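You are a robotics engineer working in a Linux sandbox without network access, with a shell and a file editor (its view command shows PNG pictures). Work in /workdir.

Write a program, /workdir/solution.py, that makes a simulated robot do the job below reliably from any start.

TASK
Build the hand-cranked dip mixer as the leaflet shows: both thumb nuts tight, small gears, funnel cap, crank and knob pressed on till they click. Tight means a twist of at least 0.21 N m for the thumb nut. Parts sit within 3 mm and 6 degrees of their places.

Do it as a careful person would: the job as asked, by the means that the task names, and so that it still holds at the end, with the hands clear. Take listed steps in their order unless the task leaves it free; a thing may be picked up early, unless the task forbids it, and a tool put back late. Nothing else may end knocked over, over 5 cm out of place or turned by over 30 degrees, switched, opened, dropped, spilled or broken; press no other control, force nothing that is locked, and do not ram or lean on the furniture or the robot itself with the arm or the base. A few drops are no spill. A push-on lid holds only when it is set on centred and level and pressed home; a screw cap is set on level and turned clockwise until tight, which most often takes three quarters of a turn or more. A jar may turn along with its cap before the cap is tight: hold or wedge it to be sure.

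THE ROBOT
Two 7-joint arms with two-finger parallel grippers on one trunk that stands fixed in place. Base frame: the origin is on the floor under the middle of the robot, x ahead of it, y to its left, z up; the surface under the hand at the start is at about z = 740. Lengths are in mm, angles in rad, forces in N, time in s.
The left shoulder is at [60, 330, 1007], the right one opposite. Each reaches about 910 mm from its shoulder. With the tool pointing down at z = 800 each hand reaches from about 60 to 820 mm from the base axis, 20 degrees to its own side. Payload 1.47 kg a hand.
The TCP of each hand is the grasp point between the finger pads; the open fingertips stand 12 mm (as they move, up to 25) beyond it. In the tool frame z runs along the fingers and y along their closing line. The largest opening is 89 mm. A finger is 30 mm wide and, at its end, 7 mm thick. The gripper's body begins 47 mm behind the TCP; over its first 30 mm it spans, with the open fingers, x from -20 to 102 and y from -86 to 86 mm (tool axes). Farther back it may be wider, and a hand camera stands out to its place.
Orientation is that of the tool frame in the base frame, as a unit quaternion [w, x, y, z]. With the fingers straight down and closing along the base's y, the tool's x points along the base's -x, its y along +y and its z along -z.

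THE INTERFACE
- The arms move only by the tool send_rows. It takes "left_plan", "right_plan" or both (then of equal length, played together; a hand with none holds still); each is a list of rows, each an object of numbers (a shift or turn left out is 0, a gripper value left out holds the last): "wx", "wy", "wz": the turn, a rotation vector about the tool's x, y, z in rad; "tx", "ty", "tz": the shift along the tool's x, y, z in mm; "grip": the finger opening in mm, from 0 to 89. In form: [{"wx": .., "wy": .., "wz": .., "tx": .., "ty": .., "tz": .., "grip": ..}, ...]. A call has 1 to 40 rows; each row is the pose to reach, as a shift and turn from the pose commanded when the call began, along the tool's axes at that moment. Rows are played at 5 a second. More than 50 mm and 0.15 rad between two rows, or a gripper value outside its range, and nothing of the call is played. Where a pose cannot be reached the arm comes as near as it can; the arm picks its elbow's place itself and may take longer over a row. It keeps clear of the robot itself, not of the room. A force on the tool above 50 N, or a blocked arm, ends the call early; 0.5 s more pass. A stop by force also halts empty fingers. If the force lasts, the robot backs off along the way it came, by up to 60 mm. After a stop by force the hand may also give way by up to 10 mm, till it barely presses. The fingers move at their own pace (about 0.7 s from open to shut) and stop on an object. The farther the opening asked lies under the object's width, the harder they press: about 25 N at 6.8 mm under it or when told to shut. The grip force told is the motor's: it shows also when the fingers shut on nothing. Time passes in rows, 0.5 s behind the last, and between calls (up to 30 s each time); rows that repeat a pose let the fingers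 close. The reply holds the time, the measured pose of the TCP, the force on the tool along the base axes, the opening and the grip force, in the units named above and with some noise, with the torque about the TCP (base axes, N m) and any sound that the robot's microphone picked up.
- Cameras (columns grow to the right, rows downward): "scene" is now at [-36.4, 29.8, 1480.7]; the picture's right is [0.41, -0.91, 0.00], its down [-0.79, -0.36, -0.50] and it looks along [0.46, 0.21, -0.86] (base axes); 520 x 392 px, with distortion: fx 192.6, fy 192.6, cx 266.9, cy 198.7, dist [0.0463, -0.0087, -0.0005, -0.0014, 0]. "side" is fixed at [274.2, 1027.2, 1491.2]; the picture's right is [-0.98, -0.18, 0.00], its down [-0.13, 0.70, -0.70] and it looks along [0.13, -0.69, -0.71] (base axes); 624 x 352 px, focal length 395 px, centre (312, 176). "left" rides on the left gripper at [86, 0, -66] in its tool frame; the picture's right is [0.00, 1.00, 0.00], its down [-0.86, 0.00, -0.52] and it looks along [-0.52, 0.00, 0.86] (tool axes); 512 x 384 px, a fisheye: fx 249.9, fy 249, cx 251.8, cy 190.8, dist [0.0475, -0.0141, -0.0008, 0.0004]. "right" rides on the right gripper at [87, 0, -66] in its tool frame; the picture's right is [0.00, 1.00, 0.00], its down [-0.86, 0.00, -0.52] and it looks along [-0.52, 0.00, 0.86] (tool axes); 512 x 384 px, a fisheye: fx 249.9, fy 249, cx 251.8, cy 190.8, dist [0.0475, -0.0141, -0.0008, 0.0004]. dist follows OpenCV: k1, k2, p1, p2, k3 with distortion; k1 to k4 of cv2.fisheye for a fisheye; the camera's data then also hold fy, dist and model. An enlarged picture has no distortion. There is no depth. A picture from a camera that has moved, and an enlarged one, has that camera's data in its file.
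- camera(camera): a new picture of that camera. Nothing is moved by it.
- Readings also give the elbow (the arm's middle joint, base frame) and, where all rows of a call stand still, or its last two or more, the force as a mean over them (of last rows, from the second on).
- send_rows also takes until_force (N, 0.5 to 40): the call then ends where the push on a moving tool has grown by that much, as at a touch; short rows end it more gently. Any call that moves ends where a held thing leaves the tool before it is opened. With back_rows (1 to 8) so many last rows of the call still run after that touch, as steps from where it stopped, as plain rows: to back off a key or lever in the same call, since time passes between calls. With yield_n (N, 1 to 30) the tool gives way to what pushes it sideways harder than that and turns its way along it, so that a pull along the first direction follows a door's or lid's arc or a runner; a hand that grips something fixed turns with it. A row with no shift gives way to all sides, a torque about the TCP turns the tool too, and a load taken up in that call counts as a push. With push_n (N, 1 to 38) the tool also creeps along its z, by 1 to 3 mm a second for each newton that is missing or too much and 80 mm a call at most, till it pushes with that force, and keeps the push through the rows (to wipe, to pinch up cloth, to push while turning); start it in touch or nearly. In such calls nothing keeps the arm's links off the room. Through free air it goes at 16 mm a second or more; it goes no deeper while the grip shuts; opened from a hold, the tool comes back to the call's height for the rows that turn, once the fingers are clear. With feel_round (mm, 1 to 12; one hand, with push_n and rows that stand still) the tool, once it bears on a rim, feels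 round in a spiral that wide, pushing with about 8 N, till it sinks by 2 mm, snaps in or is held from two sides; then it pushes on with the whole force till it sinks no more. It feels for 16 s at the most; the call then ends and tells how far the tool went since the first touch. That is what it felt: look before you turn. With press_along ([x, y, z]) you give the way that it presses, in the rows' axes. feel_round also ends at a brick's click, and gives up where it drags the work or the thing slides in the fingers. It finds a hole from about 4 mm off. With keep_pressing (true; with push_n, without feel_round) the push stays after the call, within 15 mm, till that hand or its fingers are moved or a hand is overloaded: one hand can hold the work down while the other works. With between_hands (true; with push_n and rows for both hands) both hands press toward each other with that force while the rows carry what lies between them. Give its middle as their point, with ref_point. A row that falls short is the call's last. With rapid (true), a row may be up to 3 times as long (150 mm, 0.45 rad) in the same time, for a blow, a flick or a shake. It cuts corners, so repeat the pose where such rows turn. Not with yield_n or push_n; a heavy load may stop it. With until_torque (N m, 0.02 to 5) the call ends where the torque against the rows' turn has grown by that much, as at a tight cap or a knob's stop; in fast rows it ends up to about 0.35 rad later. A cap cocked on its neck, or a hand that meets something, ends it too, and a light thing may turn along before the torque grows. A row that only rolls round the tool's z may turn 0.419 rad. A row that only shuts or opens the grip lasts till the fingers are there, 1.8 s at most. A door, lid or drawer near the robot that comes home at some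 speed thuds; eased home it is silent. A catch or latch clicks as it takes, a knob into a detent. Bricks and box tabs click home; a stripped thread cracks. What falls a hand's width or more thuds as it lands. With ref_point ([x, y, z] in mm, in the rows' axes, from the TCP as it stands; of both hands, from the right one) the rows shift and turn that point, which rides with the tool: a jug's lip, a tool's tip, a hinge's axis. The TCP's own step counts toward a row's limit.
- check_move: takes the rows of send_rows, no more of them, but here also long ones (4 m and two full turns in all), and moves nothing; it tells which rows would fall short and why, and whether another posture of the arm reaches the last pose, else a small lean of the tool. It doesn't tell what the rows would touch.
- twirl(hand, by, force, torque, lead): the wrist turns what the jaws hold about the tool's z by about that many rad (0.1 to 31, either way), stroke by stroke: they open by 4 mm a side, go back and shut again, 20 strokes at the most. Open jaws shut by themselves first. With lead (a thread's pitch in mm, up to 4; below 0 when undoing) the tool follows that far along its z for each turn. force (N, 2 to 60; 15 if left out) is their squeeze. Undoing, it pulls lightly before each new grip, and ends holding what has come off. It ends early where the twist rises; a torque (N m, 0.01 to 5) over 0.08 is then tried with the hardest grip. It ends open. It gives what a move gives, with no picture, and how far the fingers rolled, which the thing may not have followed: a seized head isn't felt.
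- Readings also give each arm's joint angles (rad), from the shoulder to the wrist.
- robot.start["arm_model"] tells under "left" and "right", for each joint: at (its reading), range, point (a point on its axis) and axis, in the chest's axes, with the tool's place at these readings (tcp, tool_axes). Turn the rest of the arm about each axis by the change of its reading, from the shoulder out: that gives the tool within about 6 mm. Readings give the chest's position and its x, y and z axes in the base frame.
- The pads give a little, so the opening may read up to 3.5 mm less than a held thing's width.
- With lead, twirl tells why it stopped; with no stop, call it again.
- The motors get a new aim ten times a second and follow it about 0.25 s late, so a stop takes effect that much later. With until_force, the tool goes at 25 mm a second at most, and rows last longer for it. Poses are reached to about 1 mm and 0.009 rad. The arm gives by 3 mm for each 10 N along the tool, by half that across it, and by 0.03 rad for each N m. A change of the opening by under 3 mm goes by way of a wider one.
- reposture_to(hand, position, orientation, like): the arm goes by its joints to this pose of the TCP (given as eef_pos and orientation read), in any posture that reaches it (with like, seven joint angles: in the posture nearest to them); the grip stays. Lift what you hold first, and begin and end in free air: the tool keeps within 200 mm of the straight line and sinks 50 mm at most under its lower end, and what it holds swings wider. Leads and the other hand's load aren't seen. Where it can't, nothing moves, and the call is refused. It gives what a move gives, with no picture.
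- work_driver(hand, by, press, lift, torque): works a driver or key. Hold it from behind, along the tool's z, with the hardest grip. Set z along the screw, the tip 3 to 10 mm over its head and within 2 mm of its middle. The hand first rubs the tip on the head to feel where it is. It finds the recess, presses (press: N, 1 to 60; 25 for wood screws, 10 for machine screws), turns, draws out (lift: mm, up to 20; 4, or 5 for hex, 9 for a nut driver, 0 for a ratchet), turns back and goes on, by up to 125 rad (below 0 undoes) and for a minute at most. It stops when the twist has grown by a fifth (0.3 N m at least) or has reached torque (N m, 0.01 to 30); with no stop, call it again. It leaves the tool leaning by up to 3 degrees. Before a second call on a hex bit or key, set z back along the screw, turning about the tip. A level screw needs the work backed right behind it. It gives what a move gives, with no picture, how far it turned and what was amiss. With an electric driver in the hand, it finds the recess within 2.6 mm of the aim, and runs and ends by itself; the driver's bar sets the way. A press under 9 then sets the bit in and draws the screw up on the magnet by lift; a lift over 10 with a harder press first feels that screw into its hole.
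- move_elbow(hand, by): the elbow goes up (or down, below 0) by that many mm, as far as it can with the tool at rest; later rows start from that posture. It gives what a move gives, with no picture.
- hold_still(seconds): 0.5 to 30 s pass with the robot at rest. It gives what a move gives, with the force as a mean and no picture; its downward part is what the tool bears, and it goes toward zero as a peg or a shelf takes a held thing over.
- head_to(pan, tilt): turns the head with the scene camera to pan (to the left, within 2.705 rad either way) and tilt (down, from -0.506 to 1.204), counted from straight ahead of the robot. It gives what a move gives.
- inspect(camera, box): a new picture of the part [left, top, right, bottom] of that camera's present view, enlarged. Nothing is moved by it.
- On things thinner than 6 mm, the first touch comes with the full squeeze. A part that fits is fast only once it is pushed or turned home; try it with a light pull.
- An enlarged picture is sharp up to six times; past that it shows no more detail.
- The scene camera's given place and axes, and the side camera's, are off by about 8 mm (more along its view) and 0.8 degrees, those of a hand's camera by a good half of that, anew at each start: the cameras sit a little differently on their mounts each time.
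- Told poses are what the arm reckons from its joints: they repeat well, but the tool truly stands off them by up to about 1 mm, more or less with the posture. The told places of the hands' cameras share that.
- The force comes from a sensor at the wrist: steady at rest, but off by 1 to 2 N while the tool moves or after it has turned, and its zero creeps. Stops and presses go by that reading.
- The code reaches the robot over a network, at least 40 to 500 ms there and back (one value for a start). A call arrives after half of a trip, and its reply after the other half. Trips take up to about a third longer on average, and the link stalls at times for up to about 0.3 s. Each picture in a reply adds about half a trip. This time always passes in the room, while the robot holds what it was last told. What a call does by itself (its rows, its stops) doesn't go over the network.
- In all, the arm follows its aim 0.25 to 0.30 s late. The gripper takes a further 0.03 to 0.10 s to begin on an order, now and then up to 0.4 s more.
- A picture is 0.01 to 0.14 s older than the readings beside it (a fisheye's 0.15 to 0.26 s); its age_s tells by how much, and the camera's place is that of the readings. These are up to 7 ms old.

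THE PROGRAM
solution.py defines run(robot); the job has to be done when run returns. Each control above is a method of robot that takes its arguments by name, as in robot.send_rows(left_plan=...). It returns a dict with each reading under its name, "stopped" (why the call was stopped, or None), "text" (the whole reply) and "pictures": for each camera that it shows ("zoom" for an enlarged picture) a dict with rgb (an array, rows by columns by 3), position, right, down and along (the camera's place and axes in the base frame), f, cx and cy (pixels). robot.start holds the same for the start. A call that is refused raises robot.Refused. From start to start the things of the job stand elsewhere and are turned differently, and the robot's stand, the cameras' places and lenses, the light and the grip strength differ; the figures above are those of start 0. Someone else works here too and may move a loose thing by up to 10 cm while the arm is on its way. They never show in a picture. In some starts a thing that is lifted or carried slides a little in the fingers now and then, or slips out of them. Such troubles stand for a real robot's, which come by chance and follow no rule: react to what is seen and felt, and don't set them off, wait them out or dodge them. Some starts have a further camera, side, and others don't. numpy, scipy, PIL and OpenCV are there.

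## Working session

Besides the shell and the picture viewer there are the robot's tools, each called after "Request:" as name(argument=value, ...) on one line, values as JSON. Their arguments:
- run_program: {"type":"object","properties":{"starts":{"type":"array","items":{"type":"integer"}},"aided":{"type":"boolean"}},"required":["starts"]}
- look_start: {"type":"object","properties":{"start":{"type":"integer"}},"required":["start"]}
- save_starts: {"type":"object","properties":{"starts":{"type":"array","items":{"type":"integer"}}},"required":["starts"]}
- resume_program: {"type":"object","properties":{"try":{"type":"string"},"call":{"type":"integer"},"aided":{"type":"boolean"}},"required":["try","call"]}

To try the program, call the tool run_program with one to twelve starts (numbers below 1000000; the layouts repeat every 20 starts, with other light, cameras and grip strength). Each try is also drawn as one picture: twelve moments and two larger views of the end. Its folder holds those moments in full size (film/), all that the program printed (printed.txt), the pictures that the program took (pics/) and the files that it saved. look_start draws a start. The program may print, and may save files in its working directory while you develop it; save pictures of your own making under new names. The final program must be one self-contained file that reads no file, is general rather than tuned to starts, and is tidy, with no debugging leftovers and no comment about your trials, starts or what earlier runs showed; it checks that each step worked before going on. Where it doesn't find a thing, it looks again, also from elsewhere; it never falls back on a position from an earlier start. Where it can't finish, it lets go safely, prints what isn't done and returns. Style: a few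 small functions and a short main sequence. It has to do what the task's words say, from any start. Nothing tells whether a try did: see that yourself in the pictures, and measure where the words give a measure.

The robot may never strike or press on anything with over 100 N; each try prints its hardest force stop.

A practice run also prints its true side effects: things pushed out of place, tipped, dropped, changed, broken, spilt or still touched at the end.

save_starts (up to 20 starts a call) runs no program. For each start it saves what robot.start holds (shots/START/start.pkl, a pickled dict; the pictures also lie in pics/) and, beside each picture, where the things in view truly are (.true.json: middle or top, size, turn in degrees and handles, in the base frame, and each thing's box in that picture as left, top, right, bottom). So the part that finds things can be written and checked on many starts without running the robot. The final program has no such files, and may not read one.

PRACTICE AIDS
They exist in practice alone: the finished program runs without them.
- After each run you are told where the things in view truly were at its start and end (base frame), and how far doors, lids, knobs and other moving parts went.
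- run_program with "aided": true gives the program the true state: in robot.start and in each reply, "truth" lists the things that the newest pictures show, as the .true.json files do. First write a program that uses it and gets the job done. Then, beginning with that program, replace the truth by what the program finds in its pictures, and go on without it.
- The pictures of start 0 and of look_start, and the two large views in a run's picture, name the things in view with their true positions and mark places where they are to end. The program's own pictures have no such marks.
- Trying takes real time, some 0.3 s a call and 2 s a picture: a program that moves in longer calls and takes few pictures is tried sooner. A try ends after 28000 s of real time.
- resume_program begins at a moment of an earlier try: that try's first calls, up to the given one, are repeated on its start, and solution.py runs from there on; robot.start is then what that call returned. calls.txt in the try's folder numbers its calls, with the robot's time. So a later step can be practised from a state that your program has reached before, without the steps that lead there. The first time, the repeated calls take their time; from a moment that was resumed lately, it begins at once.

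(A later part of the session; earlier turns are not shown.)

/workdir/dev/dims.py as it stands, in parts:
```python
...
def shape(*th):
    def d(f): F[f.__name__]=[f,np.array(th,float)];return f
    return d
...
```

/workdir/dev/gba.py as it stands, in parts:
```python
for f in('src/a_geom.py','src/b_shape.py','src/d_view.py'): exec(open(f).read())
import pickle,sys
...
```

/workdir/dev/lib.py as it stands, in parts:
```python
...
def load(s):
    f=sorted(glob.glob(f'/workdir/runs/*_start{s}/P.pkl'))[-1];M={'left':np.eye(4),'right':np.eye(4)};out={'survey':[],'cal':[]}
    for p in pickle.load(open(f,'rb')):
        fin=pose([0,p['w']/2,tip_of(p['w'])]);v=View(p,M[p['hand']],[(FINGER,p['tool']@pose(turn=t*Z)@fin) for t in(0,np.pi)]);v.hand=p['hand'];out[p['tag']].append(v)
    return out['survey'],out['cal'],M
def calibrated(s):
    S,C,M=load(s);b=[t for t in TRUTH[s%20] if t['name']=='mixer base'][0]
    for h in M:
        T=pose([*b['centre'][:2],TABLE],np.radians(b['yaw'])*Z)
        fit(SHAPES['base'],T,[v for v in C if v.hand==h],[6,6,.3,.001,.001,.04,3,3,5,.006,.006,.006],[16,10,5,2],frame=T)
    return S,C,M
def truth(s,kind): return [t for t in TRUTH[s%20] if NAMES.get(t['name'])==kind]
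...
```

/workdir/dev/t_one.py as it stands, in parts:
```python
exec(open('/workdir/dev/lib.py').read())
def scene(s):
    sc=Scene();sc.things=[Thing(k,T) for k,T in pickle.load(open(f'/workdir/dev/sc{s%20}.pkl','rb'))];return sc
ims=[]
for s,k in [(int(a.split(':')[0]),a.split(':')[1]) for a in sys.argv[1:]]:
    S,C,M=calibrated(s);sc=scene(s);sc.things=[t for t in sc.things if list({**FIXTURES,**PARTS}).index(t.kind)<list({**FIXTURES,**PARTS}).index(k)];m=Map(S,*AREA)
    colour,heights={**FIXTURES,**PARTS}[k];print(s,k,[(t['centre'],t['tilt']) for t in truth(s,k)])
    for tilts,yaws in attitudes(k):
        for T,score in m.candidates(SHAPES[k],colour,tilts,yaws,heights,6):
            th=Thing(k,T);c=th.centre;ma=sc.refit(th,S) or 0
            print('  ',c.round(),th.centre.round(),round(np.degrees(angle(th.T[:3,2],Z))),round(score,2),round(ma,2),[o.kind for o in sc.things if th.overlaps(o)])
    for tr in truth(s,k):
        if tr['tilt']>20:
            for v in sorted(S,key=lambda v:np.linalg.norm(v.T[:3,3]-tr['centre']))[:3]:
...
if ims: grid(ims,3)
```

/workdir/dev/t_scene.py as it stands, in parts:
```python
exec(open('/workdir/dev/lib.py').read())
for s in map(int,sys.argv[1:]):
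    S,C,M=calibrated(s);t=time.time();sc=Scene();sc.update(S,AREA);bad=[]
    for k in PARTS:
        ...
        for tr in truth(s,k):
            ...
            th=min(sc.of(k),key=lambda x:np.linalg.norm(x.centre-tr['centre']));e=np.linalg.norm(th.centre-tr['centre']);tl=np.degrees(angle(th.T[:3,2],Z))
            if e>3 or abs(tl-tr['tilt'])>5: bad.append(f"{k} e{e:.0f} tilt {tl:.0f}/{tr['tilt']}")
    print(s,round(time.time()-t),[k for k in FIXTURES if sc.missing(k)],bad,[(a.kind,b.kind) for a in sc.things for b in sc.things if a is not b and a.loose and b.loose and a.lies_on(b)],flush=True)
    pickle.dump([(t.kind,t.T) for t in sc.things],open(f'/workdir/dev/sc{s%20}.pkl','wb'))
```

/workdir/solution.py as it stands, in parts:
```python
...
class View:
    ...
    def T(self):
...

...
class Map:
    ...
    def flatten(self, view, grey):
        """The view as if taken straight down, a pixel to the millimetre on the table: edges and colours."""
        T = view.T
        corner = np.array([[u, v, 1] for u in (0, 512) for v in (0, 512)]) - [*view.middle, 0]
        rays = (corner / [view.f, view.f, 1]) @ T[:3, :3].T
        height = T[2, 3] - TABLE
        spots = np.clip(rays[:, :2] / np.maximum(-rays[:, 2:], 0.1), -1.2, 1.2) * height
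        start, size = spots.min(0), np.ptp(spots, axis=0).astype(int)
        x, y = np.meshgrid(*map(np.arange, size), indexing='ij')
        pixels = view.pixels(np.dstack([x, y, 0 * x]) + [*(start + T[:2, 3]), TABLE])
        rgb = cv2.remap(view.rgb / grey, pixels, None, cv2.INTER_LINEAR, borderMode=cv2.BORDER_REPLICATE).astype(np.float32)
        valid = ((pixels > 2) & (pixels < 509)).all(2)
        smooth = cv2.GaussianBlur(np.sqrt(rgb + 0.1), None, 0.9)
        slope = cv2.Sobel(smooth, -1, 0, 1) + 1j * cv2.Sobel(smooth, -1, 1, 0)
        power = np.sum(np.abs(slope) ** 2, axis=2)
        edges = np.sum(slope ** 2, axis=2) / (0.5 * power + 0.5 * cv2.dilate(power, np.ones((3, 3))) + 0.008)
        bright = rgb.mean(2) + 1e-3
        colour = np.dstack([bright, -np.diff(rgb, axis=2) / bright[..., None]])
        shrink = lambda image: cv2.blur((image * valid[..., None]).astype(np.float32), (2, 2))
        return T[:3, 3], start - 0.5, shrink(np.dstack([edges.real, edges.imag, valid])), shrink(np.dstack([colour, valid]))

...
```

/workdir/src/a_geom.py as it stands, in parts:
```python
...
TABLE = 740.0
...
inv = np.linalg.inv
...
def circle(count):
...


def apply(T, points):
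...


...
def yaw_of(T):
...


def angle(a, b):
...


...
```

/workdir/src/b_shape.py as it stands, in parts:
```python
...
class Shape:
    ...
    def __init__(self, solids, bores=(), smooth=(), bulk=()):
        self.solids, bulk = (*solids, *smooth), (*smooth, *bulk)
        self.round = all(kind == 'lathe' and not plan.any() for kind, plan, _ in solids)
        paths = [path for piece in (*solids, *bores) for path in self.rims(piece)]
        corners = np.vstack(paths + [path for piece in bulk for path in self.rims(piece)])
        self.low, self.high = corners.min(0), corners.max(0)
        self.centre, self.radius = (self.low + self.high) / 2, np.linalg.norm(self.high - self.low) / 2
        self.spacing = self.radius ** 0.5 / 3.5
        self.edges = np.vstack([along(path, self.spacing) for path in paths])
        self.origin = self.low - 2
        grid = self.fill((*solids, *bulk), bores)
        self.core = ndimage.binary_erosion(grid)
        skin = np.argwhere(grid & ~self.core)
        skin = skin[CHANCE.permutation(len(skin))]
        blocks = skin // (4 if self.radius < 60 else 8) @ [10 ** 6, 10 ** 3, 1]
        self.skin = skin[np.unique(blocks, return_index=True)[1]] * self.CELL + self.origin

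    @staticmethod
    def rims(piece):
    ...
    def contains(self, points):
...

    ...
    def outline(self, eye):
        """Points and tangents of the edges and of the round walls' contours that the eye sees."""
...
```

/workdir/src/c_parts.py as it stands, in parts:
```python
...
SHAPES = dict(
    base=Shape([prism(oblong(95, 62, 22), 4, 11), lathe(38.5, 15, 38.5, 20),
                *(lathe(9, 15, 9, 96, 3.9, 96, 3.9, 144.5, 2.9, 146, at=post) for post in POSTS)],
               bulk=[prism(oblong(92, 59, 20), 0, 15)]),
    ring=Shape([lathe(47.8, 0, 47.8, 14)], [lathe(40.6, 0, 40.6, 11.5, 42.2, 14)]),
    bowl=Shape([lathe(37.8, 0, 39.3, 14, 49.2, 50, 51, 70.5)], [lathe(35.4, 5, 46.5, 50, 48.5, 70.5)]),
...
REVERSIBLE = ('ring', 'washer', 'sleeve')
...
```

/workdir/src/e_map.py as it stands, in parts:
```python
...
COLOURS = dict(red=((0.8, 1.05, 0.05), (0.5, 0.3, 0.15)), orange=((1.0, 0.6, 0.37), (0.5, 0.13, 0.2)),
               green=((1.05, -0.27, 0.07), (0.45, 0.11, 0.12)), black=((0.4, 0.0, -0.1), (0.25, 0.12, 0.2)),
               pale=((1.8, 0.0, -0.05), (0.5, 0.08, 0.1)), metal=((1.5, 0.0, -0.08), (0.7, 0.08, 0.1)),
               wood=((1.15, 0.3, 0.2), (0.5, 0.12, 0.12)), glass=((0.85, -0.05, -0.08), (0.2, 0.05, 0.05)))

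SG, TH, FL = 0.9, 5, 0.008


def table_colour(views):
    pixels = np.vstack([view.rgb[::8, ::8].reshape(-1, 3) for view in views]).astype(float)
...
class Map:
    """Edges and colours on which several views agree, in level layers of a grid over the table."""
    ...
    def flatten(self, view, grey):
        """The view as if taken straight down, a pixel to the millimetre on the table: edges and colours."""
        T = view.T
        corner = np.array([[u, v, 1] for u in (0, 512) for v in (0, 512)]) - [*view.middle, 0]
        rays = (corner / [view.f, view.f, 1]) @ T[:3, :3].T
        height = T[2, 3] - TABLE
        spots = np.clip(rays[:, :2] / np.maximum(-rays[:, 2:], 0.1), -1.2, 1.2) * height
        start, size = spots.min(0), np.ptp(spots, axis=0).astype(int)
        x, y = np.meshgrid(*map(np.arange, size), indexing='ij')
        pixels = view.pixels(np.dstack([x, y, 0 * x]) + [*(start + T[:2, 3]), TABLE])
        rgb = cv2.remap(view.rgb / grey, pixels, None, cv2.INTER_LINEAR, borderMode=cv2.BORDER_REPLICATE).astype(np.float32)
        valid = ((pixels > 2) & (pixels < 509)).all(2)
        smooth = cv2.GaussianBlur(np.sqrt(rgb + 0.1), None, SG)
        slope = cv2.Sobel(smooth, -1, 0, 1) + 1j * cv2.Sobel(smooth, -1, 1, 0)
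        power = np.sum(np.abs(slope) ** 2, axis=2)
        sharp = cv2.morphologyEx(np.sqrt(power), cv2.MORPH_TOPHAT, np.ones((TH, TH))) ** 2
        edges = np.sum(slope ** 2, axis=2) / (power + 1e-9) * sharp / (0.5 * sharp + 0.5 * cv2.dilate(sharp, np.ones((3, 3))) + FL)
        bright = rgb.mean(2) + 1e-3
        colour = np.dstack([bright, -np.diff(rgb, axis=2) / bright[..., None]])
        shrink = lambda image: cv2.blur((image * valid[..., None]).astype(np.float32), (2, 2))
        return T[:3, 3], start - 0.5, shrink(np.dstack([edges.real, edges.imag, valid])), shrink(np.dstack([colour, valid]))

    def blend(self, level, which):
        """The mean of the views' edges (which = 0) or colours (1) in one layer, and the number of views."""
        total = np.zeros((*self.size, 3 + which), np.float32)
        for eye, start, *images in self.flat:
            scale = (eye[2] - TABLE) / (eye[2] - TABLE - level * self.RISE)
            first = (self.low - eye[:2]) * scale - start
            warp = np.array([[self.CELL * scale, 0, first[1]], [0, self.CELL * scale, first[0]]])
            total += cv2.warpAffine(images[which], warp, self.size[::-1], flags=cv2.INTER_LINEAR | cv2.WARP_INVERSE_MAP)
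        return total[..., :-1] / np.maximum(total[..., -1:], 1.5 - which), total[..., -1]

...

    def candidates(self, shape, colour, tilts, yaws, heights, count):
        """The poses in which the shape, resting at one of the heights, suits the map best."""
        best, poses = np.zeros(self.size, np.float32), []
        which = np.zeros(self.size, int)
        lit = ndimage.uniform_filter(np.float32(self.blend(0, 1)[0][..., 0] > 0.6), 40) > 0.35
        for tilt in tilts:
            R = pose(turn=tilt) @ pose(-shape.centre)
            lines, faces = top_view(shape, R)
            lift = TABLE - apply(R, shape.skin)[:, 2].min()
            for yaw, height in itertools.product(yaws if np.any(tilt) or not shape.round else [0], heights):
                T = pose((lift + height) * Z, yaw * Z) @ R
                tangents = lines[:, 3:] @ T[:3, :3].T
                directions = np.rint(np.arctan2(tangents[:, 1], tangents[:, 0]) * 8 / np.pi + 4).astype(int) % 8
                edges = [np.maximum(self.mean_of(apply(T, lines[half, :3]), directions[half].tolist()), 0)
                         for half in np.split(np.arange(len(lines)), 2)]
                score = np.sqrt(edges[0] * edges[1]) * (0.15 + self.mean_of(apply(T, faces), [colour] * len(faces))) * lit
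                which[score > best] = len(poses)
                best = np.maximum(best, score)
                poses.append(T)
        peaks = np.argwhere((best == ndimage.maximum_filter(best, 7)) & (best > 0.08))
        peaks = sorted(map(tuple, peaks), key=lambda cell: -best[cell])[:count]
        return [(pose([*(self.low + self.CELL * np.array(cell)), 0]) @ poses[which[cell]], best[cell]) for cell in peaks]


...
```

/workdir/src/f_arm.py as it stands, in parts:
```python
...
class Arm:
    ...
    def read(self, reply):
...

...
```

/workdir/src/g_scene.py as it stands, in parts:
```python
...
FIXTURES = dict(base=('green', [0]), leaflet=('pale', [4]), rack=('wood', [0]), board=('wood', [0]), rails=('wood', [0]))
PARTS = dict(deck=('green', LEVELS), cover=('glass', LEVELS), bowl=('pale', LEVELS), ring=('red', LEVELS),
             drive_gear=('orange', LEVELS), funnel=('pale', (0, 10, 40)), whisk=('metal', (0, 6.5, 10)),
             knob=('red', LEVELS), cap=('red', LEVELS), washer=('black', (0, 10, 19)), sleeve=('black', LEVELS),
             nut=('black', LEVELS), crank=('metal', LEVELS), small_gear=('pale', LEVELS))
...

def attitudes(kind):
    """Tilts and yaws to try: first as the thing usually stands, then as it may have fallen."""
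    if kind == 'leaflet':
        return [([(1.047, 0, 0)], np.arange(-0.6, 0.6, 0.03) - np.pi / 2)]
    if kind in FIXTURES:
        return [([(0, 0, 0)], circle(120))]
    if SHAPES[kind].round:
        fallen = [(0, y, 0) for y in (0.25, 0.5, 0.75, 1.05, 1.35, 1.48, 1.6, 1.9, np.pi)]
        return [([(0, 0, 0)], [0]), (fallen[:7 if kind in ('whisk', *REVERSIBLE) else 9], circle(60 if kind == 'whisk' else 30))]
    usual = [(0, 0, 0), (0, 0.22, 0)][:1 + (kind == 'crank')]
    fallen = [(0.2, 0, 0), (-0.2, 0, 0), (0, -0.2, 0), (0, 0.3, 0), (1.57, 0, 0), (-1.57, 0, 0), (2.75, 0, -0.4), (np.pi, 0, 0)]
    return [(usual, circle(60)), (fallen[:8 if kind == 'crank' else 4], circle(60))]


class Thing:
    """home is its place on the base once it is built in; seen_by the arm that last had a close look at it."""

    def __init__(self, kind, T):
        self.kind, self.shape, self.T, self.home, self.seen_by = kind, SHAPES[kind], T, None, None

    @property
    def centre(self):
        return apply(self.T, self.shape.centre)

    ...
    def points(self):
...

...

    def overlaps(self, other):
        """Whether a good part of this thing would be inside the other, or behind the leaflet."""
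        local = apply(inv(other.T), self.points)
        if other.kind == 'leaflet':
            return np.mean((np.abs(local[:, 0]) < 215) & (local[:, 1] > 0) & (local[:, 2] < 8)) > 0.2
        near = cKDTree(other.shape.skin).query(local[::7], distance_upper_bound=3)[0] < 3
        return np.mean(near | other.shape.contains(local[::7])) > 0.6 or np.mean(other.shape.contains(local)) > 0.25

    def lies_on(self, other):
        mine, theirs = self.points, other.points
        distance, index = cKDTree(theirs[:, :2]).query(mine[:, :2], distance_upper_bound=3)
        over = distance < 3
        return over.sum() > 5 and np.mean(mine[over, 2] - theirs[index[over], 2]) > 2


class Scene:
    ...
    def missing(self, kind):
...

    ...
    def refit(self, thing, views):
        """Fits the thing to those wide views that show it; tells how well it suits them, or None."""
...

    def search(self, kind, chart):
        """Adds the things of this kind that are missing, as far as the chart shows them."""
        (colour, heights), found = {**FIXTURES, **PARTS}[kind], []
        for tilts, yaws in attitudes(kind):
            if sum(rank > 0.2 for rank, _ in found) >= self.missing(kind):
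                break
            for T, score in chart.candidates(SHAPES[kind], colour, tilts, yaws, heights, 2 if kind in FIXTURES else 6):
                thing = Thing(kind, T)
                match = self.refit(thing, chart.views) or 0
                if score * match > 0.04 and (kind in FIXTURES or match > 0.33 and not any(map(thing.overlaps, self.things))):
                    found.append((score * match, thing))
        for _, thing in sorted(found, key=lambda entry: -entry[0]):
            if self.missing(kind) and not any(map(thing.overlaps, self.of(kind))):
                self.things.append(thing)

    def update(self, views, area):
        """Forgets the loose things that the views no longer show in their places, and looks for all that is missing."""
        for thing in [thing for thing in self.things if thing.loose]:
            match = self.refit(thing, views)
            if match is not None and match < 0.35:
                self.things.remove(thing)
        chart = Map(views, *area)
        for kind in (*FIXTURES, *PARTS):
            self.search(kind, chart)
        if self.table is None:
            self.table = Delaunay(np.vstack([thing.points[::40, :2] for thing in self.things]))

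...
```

View /workdir/dev/o.png

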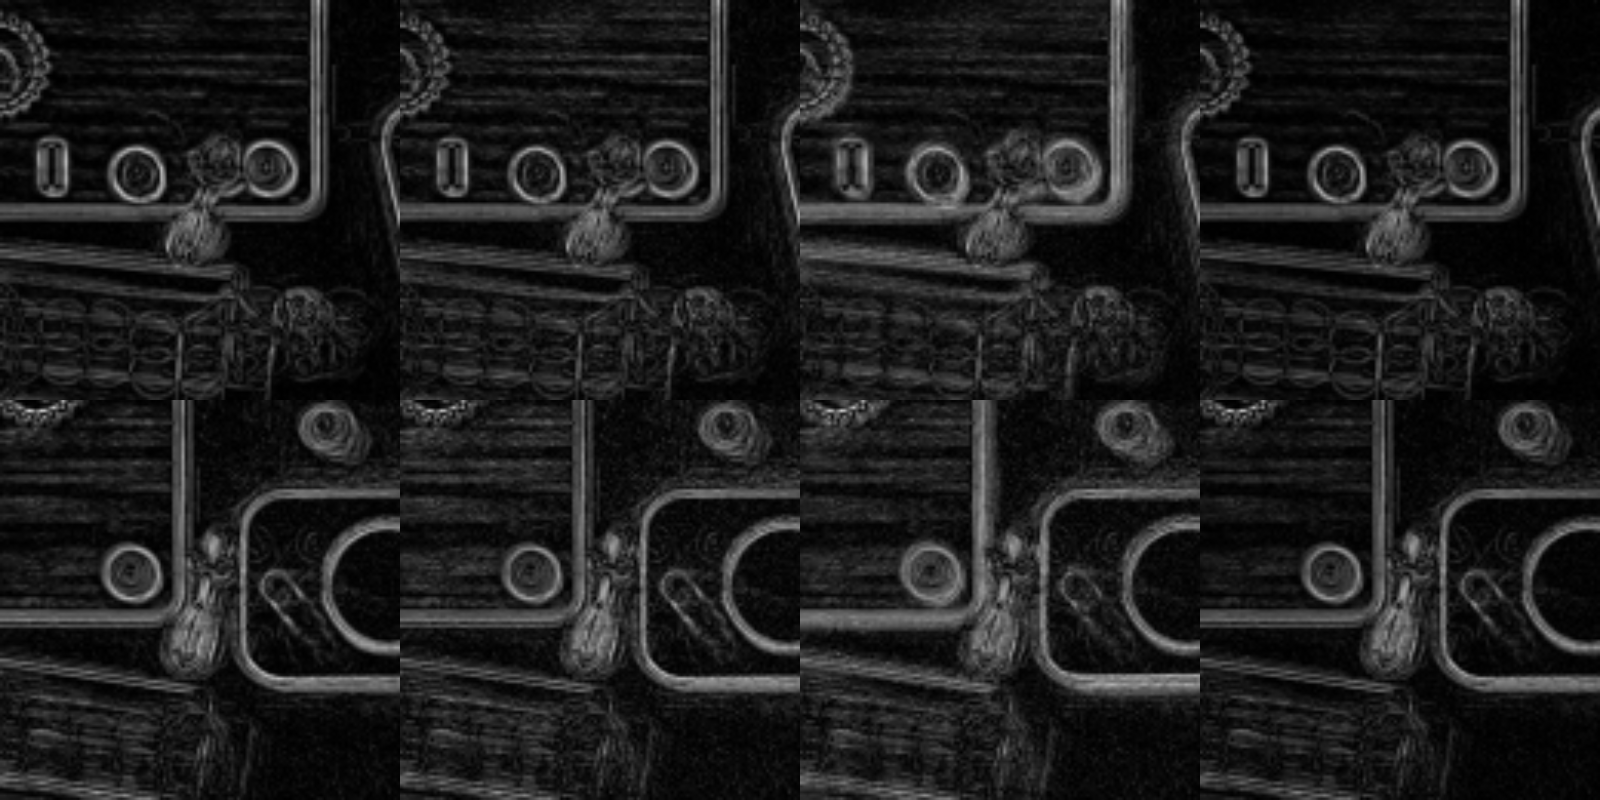

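```bash
cd /workdir; python3 - <<'E'
s=open('src/e_map.py').read()
s=s.replace("SG, TH, FL = 0.9, 5, 0.008\n\n\n","").replace("None, SG)","None, 0.9)").replace("(TH, TH)","(5, 5)")
s=s.replace("edges = np.sum(slope ** 2, axis=2) / (power + 1e-9) * sharp / (0.5 * sharp + 0.5 * cv2.dilate(sharp, np.ones((3, 3))) + FL)",
"edges = np.sum(slope ** 2, axis=2) / (power + 1e-9) * 3 * sharp / (sharp + cv2.dilate(sharp, np.ones((3, 3))) + 0.016)")
s=s.replace("def candidates(self, shape, colour, tilts, yaws, heights, count):","def candidates(self, shape, colour, tilts, yaws, heights):").replace("(best > 0.08))","(best > 0.06))").replace("[:count]\n","[:80]\n")
s=s.replace("suits the map best.","suits the map best, and their scores.")
open('src/e_map.py','w').write(s)
s=open('src/g_scene.py').read()
old=s[s.index("    def overlaps"):s.index("    def lies_on")]
new='''    def overlaps(self, other):
        """Whether a good part of this thing would be inside the other, or behind the leaflet."""
        if np.linalg.norm(self.centre - other.centre) > self.shape.radius + other.shape.radius:
            return False
        local, up = apply(inv(other.T), self.points[::3]), 3 * other.T[2, :3]
        if other.kind == 'leaflet':
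            return np.mean((np.abs(local[:, 0]) < 200) & (local[:, 1] > 0) & (local[:, 2] < 6)) > 0.2
        near = other.shape.tree.query(local, distance_upper_bound=3)[0] < 3
        return near.mean() > 0.65 or min(other.shape.contains(local + shift).mean() for shift in (up, -up)) > 0.1

'''
s=s.replace(old,new)
old=s[s.index("            for T, score in chart"):s.index("        for _, thing in sorted(found")]
new='''            fits = lambda thing: kind in FIXTURES or not any(map(thing.overlaps, self.things))
            guesses = ((Thing(kind, T), score) for T, score in chart.candidates(SHAPES[kind], colour, tilts, yaws, heights))
            for thing, score in itertools.islice((guess for guess in guesses if fits(guess[0])), 10 if found else 4):
                match = self.refit(thing, chart.views) or 0
                if match > (0.2 if kind in FIXTURES else 0.33) and score * match > 0.03 and fits(thing):
                    found.append((score * match, thing))
'''
new=new.replace("10 if found else 4","4 if len(tilts) < 3 else 12")
s=s.replace(old,new).replace("rank > 0.2","rank > 0.13")
open('src/g_scene.py','w').write(s)
s=open('src/b_shape.py').read()
s=s.replace("[1]] * self.CELL + self.origin\n","[1]] * self.CELL + self.origin\n        self.tree = cKDTree(self.skin)\n")
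open('src/b_shape.py','w').write(s)
s=open('dev/t_scene.py').read()
s=s.replace("if e>3 or abs(tl-tr['tilt'])>5:","if e>5 or abs(tl-tr['tilt'])>6:")
s=s.replace("    S,C,M=calibrated(s);t=","""    S,C,M=load(s);t=time.time();b=Map(S,(250,-150),(750,400)).candidates(SHAPES['base'],'green',[(0,0,0)],circle(120)[:60],[-10,-5,0,5,10])
    print('  base',(b[0][0][:3,3]-[*truth(s,'base')[0]['centre'][:2],740]).round(),round((np.degrees(yaw_of(b[0][0]))-truth(s,'base')[0]['yaw']+90)%180-90),[round(float(x[1]),2) for x in b[:3]],round(time.time()-t),end=' ')
    S,C,M=calibrated(s);t=""")
open('dev/t_scene.py','w').write(s)
E
export OMP_NUM_THREADS=1 OPENBLAS_NUM_THREADS=1
python3 dev/t_scene.py 38 43 46 21 22 24 25 27 28 29 > /tmp/a.log 2>&1 & python3 dev/t_scene.py 40 30 33 31 32 34 35 36 37 39 > /tmp/b.log 2>&1; wait; cat /tmp/a.log /tmp/b.log
```

```text
  base [-4.  2.  0.] -1 [0.49, 0.12, 0.11] 6 38 49 [] ['missing whisk', 'whisk e99 tilt 2/77'] [('deck', 'ring')]
  base [ 1. -5.  5.] -2 [0.44, 0.11, 0.1] 6 43 45 [] ['washer e2 tilt 8/0'] [('deck', 'ring'), ('small_gear', 'cap')]
  base [ 2. -5. -5.] 1 [0.35, 0.1, 0.1] 7 46 54 [] ['washer e1 tilt 8/0'] []
  base [-1. -4. -5.] 0 [0.48, 0.13, 0.12] 6 21 37 [] [] []
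  base [-5.  1.  0.] 1 [0.49, 0.11, 0.11] 5 22 40 [] [] []
  base [-4. -1. 10.] 0 [0.47, 0.12, 0.12] 5 24 37 [] [] [('small_gear', 'cap')]
  base [-1.  6.  5.] 0 [0.42, 0.1, 0.1] 5 25 36 [] [] []
  base [-5.  5.  0.] 0 [0.42, 0.11, 0.11] 5 27 43 [] ['nut e2 tilt 7/0'] [('deck', 'ring'), ('deck', 'cap')]
  base [ 2.  3. -5.] 2 [0.6, 0.13, 0.11] 6 28 40 [] ['washer e1 tilt 7/0'] [('deck', 'ring')]
  base [ 4.  3. -5.] 2 [0.44, 0.11, 0.1] 6 29 43 [] [] []
  base [-1.  2. 10.] 0 [0.53, 0.14, 0.12] 5 40 46 [] ['washer e0 tilt 9/0', 'nut e2 tilt 8/0'] []
  base [-1.  0.  0.] 0 [0.54, 0.18, 0.13] 5 30 42 [] ['washer e1 tilt 8/0', 'nut e2 tilt 6/0'] [('deck', 'ring')]
  base [-3. -2.  0.] 1 [0.43, 0.11, 0.1] 5 33 43 [] [] []
  base [ 2. -2.  5.] 1 [0.52, 0.15, 0.12] 6 31 48 [] [] [('deck', 'ring')]
  base [ 3. -2.  0.] 0 [0.49, 0.12, 0.11] 5 32 34 [] [] []
  base [-6.  1.  5.] -1 [0.53, 0.11, 0.11] 5 34 36 [] [] [('deck', 'ring'), ('sleeve', 'cap'), ('crank', 'cap')]
  base [ 3.  2. -5.] 0 [0.54, 0.13, 0.12] 6 35 39 [] [] []
  base [-2.  6.  0.] -3 [0.41, 0.15, 0.14] 5 36 40 [] ['washer e2 tilt 6/0'] [('small_gear', 'cap')]
  base [-5.  6. -5.] 0 [0.45, 0.11, 0.11] 5 37 43 [] [] []
  base [-5. -1.  5.] -1 [0.49, 0.12, 0.11] 6 39 36 [] [] []
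```

```bash
cd /workdir; sed -i "s/for T,score in m.candidates(SHAPES\[k\],colour,tilts,yaws,heights,6):/for T,score in [g for g in m.candidates(SHAPES[k],colour,tilts,yaws,heights) if not any(map(Thing(k,g[0]).overlaps,sc.things))][:14 if len(tilts)>2 else 3]:/" dev/t_one.py; python3 dev/t_one.py 38:whisk 38:cap | cut -c1-110; python3 - <<'E'
exec(open('/workdir/dev/lib.py').read())
for s in range(20):
    d=dict(pickle.load(open(f'dev/sc{s}.pkl','rb')));print(s,[(k,d[k][:3,3].round().astype(int).tolist(),round(np.degrees(angle(d[k][:3,2],Z)))) for k in('cap','crank','knob')])
E
```

```text
38 whisk [([558.0, 11.0, 760.0], 77), ([629.0, 74.0, 785.0], 0)]
   [630.  74. 786.] [629.  75. 786.] 1 0.67 0.57 []
   [754. 112. 796.] [757. 111. 795.] 3 0.18 0.19 []
   [760.  12. 792.] [758.  14. 793.] 2 0.18 0.22 []
   [634.  68. 785.] [630.  72. 786.] 5 0.52 0.56 []
   [622.  72. 785.] [628.  74. 786.] 1 0.51 0.57 []
   [624.  80. 785.] [628.  75. 786.] 2 0.51 0.56 []
   [628.  90. 788.] [628.  85. 787.] 22 0.41 0.38 []
   [736. 390. 767.] [736. 391. 767.] 87 0.3 0.29 []
   [782.  10. 757.] [785.  11. 747.] 89 0.22 0.16 []
   [716. 412. 795.] [717. 412. 796.] 12 0.21 0.29 []
   [726. 414. 788.] [723. 413. 788.] 28 0.21 0.3 []
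   [708. 412. 791.] [711. 412. 788.] 25 0.21 0.22 []
   [732. 236. 791.] [732. 235. 792.] 31 0.21 0.25 []
   [742. 412. 763.] [746. 413. 745.] 77 0.2 0.25 []
   [744. 424. 753.] [745. 422. 752.] 85 0.2 0.18 []
   [748. 278. 775.] [748. 278. 776.] 43 0.2 0.24 ['leaflet']
   [684. 356. 767.] [681. 358. 773.] 75 0.2 0.25 []
38 cap []
   [764. -38. 760.] [763. -33. 762.] 13 0.09 0.17 ['knob']
   [518. 432. 757.] [517. 430. 756.] 22 0.12 0.32 []
   [520. 412. 765.] [519. 411. 764.] 109 0.12 0.35 []
   [518. 424. 752.] [516. 423. 750.] 3 0.12 0.31 []
   [758.  74. 775.] [758.  76. 771.] 112 0.12 0.55 []
   [760.  60. 765.] [760.  55. 770.] 112 0.1 0.48 []
   [518. 456. 752.] [516. 452. 754.] 10 0.1 0.28 []
   [518. 464. 746.] [520. 463. 746.] 177 0.09 0.21 []
   [752. -42. 775.] [757. -44. 772.] 80 0.09 0.19 ['knob']
   [ 584. -424.  779.] [ 583. -421.  786.] 83 0.08 0.49 []
   [ 626. -426.  775.] [ 627. -423.  777.] 82 0.08 0.75 []
   [568. 678. 775.] [571. 683. 761.] 99 0.08 0.35 []
   [ 560. -426.  775.] [ 561. -427.  775.] 80 0.08 0.5 []
   [532. 442. 765.] [533. 441. 760.] 107 0.08 0.26 []
   [ 514. -422.  765.] [ 513. -426.  764.] 80 0.07 0.73 []
0 [('cap', [274, 322, 739], 2), ('crank', [389, -111, 753], 13), ('knob', [292, 180, 740], 1)]
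1 [('cap', [259, 233, 739], 1), ('crank', [435, -183, 750], 2), ('knob', [620, -179, 740], 0)]
2 [('cap', [658, 268, 739], 3), ('crank', [349, -158, 744], 13), ('knob', [511, -226, 741], 1)]
3 [('cap', [348, 202, 738], 3), ('crank', [600, -310, 744], 13), ('knob', [427, -142, 751], 1)]
4 [('cap', [245, 239, 740], 2), ('crank', [403, -5, 754], 13), ('knob', [276, 125, 740], 0)]
5 [('cap', [583, 240, 740], 2), ('crank', [265, -235, 742], 13), ('knob', [446, -165, 749], 1)]
6 [('cap', [318, 231, 741], 3), ('crank', [608, -415, 758], 80), ('knob', [715, -268, 739], 1)]
7 [('cap', [279, 160, 740], 4), ('crank', [473, -332, 743], 14), ('knob', [209, -127, 740], 1)]
8 [('cap', [269, 267, 740], 1), ('crank', [326, -126, 752], 12), ('knob', [597, -242, 740], 1)]
9 [('cap', [361, 346, 739], 2), ('crank', [257, -57, 756], 24), ('knob', [229, 75, 739], 1)]
10 [('cap', [198, 74, 741], 1), ('crank', [375, -433, 741], 17), ('knob', [603, -393, 739], 0)]
11 [('cap', [382, 188, 740], 0), ('crank', [642, 141, 743], 13), ('knob', [303, -155, 740], 1)]
12 [('cap', [266, 274, 739], 1), ('crank', [546, 135, 742], 13), ('knob', [251, -188, 740], 0)]
13 [('cap', [291, 96, 739], 3), ('crank', [263, -60, 743], 13), ('knob', [333, -238, 751], 3)]
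14 [('cap', [312, 205, 739], 2), ('crank', [334, 231, 746], 30), ('knob', [348, -270, 741], 2)]
15 [('cap', [290, 100, 739], 2), ('crank', [557, 157, 743], 14), ('knob', [423, -279, 741], 0)]
16 [('cap', [284, 240, 741], 2), ('crank', [317, -146, 752], 15), ('knob', [213, -265, 740], 1)]
17 [('cap', [624, 203, 739], 2), ('crank', [365, 59, 743], 13), ('knob', [454, -291, 740], 2)]
18 [('cap', [763, 76, 773], 112), ('crank', [420, 169, 742], 12), ('knob', [775, -41, 741], 1)]
19 [('cap', [264, 239, 741], 2), ('crank', [545, 162, 742], 13), ('knob', [316, -211, 749], 0)]
```

```bash
cd /workdir; python3 - <<'E'
s=open('src/e_map.py').read()
s=s.replace('''    def blend(self''','''    def ignore(self, shape, T):
        """Rubs out the edges of a thing that is known, or all of it if it bears a print."""
        for eye, start, edges, _ in self.flat:
            if np.linalg.norm(apply(T, shape.centre)[:2] - eye[:2]) < 330 + shape.radius:
                points = apply(T, shape.skin if shape is SHAPES['leaflet'] else shape.outline(apply(inv(T), eye))[:, :3]) - eye
                for row, column in (points[:, :2] * (TABLE - eye[2]) / points[:, 2:] - start).astype(int).tolist():
                    edges[max(row - 2, 0):max(row + 4, 0), max(column - 2, 0):max(column + 4, 0), :2] = 0
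        self.layers = {key: layer for key, layer in self.layers.items() if key[1] in COLOURS}

    def blend(self''')
s=s.replace("(0.15 + self.mean_of","(0.05 + self.mean_of").replace("(best > 0.06)","(best > 0.04)")
open('src/e_map.py','w').write(s)
s=open('src/g_scene.py').read()
old=s[s.index("def attitudes"):s.index("class Thing")]
new='''def attitudes(kind, fallen):
    """Tilts and yaws to try for a thing as it usually stands, or also as it may have fallen."""
    if kind == 'leaflet':
        return [(1.047, 0, 0)], np.arange(-0.6, 0.6, 0.03) - np.pi / 2
    if kind in FIXTURES:
        return [(0, 0, 0)], circle(120)
    if SHAPES[kind].round:
        tilts = [(0, y, 0) for y in (0, 0.25, 0.5, 0.75, 1.05, 1.35, 1.48, 1.6, 1.9, np.pi)]
        return tilts[:1 if not fallen else 8 if kind in ('whisk', *REVERSIBLE) else 10], circle(60 if kind == 'whisk' else 30)
    tilts = [(0, 0, 0), (0, 0.22, 0), (0, -0.2, 0), (0.2, 0, 0), (-0.2, 0, 0), (0, 0.45, 0), (1.57, 0, 0), (-1.57, 0, 0),
             (np.pi, 0, 0), (3.1, 0, -0.45)]
    return tilts[:(10 if fallen else 2) if kind == 'crank' else (5 if fallen else 1)], circle(60)


'''
s=s.replace(old,new)
old=s[s.index("    def search"):s.index("    def update")]
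new='''    def search(self, kind, chart, thorough):
        """Adds missing things of this kind that the chart shows plainly or, if thorough, faintly or fallen."""
        (colour, heights), found = {**FIXTURES, **PARTS}[kind], []
        possible = lambda thing: kind in FIXTURES or not any(map(thing.overlaps, self.things))
        guesses = chart.candidates(SHAPES[kind], colour, *attitudes(kind, thorough), heights)
        guesses = ((thing, score) for T, score in guesses if possible(thing := Thing(kind, T)))
        for thing, score in itertools.islice(guesses, 10 if thorough else 4):
            match = self.refit(thing, chart.views) or 0
            if match > (0.2 if kind in FIXTURES else 0.3) and score * match > (0.02 if thorough or kind in FIXTURES else 0.13):
                found.append((score * match, thing))
        for _, thing in sorted(found, key=lambda entry: -entry[0]):
            if self.missing(kind) and possible(thing):
                self.things.append(thing)

'''
s=s.replace(old,new)
s=s.replace('''        for kind in (*FIXTURES, *PARTS):
            self.search(kind, chart)
''','''        for kind in filter(self.missing, (*FIXTURES, *PARTS)):
            self.search(kind, chart, False)
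        for thing in self.things:
            chart.ignore(thing.shape, thing.T)
        for kind in filter(self.missing, PARTS):
            self.search(kind, chart, True)
''')
open('src/g_scene.py','w').write(s)
s=open('dev/t_scene.py').read()
a=s.index("    S,C,M=load(s)");b=s.index("    S,C,M=calibrated(s)");s=s[:a]+s[b:]
s=s.replace("for s in map","""_s=Scene.search
def search(self,k,ch,th):
    n=len(self.things);_r=self.refit;ms=[]
    self.refit=lambda t,v:(ms.append((t,_r(t,v))),ms[-1][1])[1]
    _s(self,k,ch,th);del self.refit
    if th: print('   ',k,[(t.centre.round().astype(int).tolist(),round(np.degrees(angle(t.T[:3,2],Z))),round(float(dict(ms)[t]),2)) for t in self.things[n:]],'others',sorted([round(float(m or 0),2) for t,m in ms if t not in self.things])[::-1][:3])
Scene.search=search
for s in map""").replace("abs(tl-tr['tilt'])>6","abs(tl-tr['tilt'])>10").replace(",[(a.kind,b.kind) for a in sc.things for b in sc.things if a is not b and a.loose and b.loose and a.lies_on(b)]","")
open('dev/t_scene.py','w').write(s)
E
export OMP_NUM_THREADS=1 OPENBLAS_NUM_THREADS=1
python3 dev/t_scene.py 38 43 46 21 22 24 25 27 28 29 > /tmp/a.log 2>&1 & python3 dev/t_scene.py 40 30 33 31 32 34 35 36 37 39 > /tmp/b.log 2>&1; wait; cat /tmp/a.log /tmp/b.log
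```

```text
    whisk [([559, 11, 761], 78, 0.4)] others [0.23, 0.23, 0.22]
    cap [] others [0.41, 0.35, 0.35]
38 52 [] ['missing cap']
    cover [([613, 490, 764], 2, 0.63)] others [0.29, 0.26, 0.25]
    sleeve [([315, -114, 746], 95, 0.5)] others [0.61, 0.53, 0.47]
43 53 [] []
    drive_gear [([624, -368, 766], 2, 0.53)] others [0.36, 0.35, 0.27]
    crank [([583, -433, 761], 80, 0.48)] others [0.48, 0.41, 0.41]
46 56 [] []
21 38 [] []
    cover [([692, 598, 764], 2, 0.6)] others [0.37, 0.31, 0.27]
22 48 [] []
24 42 [] []
25 44 [] []
    ring [([291, 299, 745], 2, 0.72)] others [0.55, 0.49, 0.25]
27 57 [] []
    drive_gear [([316, -220, 773], 11, 0.66)] others [0.25, 0.19, 0.19]
28 60 [] []
    drive_gear [([333, -255, 775], 17, 0.66)] others [0.36, 0.21, 0.15]
    crank [([187, 577, 755], 81, 0.41)] others [0.23, 0.22, 0.22]
29 62 [] []
    cover [([576, 550, 763], 1, 0.42)] others [0.4, 0.36, 0.32]
    whisk [([405, 99, 753], 85, 0.37)] others [0.25, 0.19, 0.17]
40 54 [] []
    cover [([515, 351, 764], 0, 0.54)] others [0.26, 0.25, 0.22]
30 48 [] []
    drive_gear [([349, -314, 774], 13, 0.45)] others [0.29, 0.18, 0.13]
33 47 [] ['funnel e6 tilt 3/0']
    ring [([394, 367, 746], 1, 0.68)] others [0.42, 0.42, 0.39]
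31 49 [] []
32 41 [] ['washer e3 tilt 13/0']
    cover [([578, 554, 765], 1, 0.61)] others [0.33, 0.31, 0.31]
    crank [([489, -440, 755], 76, 0.52)] others [0.47, 0.46, 0.44]
34 61 [] []
    cover [([597, 529, 765], 2, 0.59)] others [0.48, 0.36, 0.35]
35 55 [] []
    cover [([475, 473, 764], 0, 0.56)] others [0.23, 0.23, 0.22]
    drive_gear [([223, -162, 773], 12, 0.72)] others [0.43, 0.25, 0.23]
36 66 [] []
    cover [([598, 563, 764], 1, 0.59)] others [0.58, 0.44, 0.37]
37 53 [] []
39 40 [] []
```

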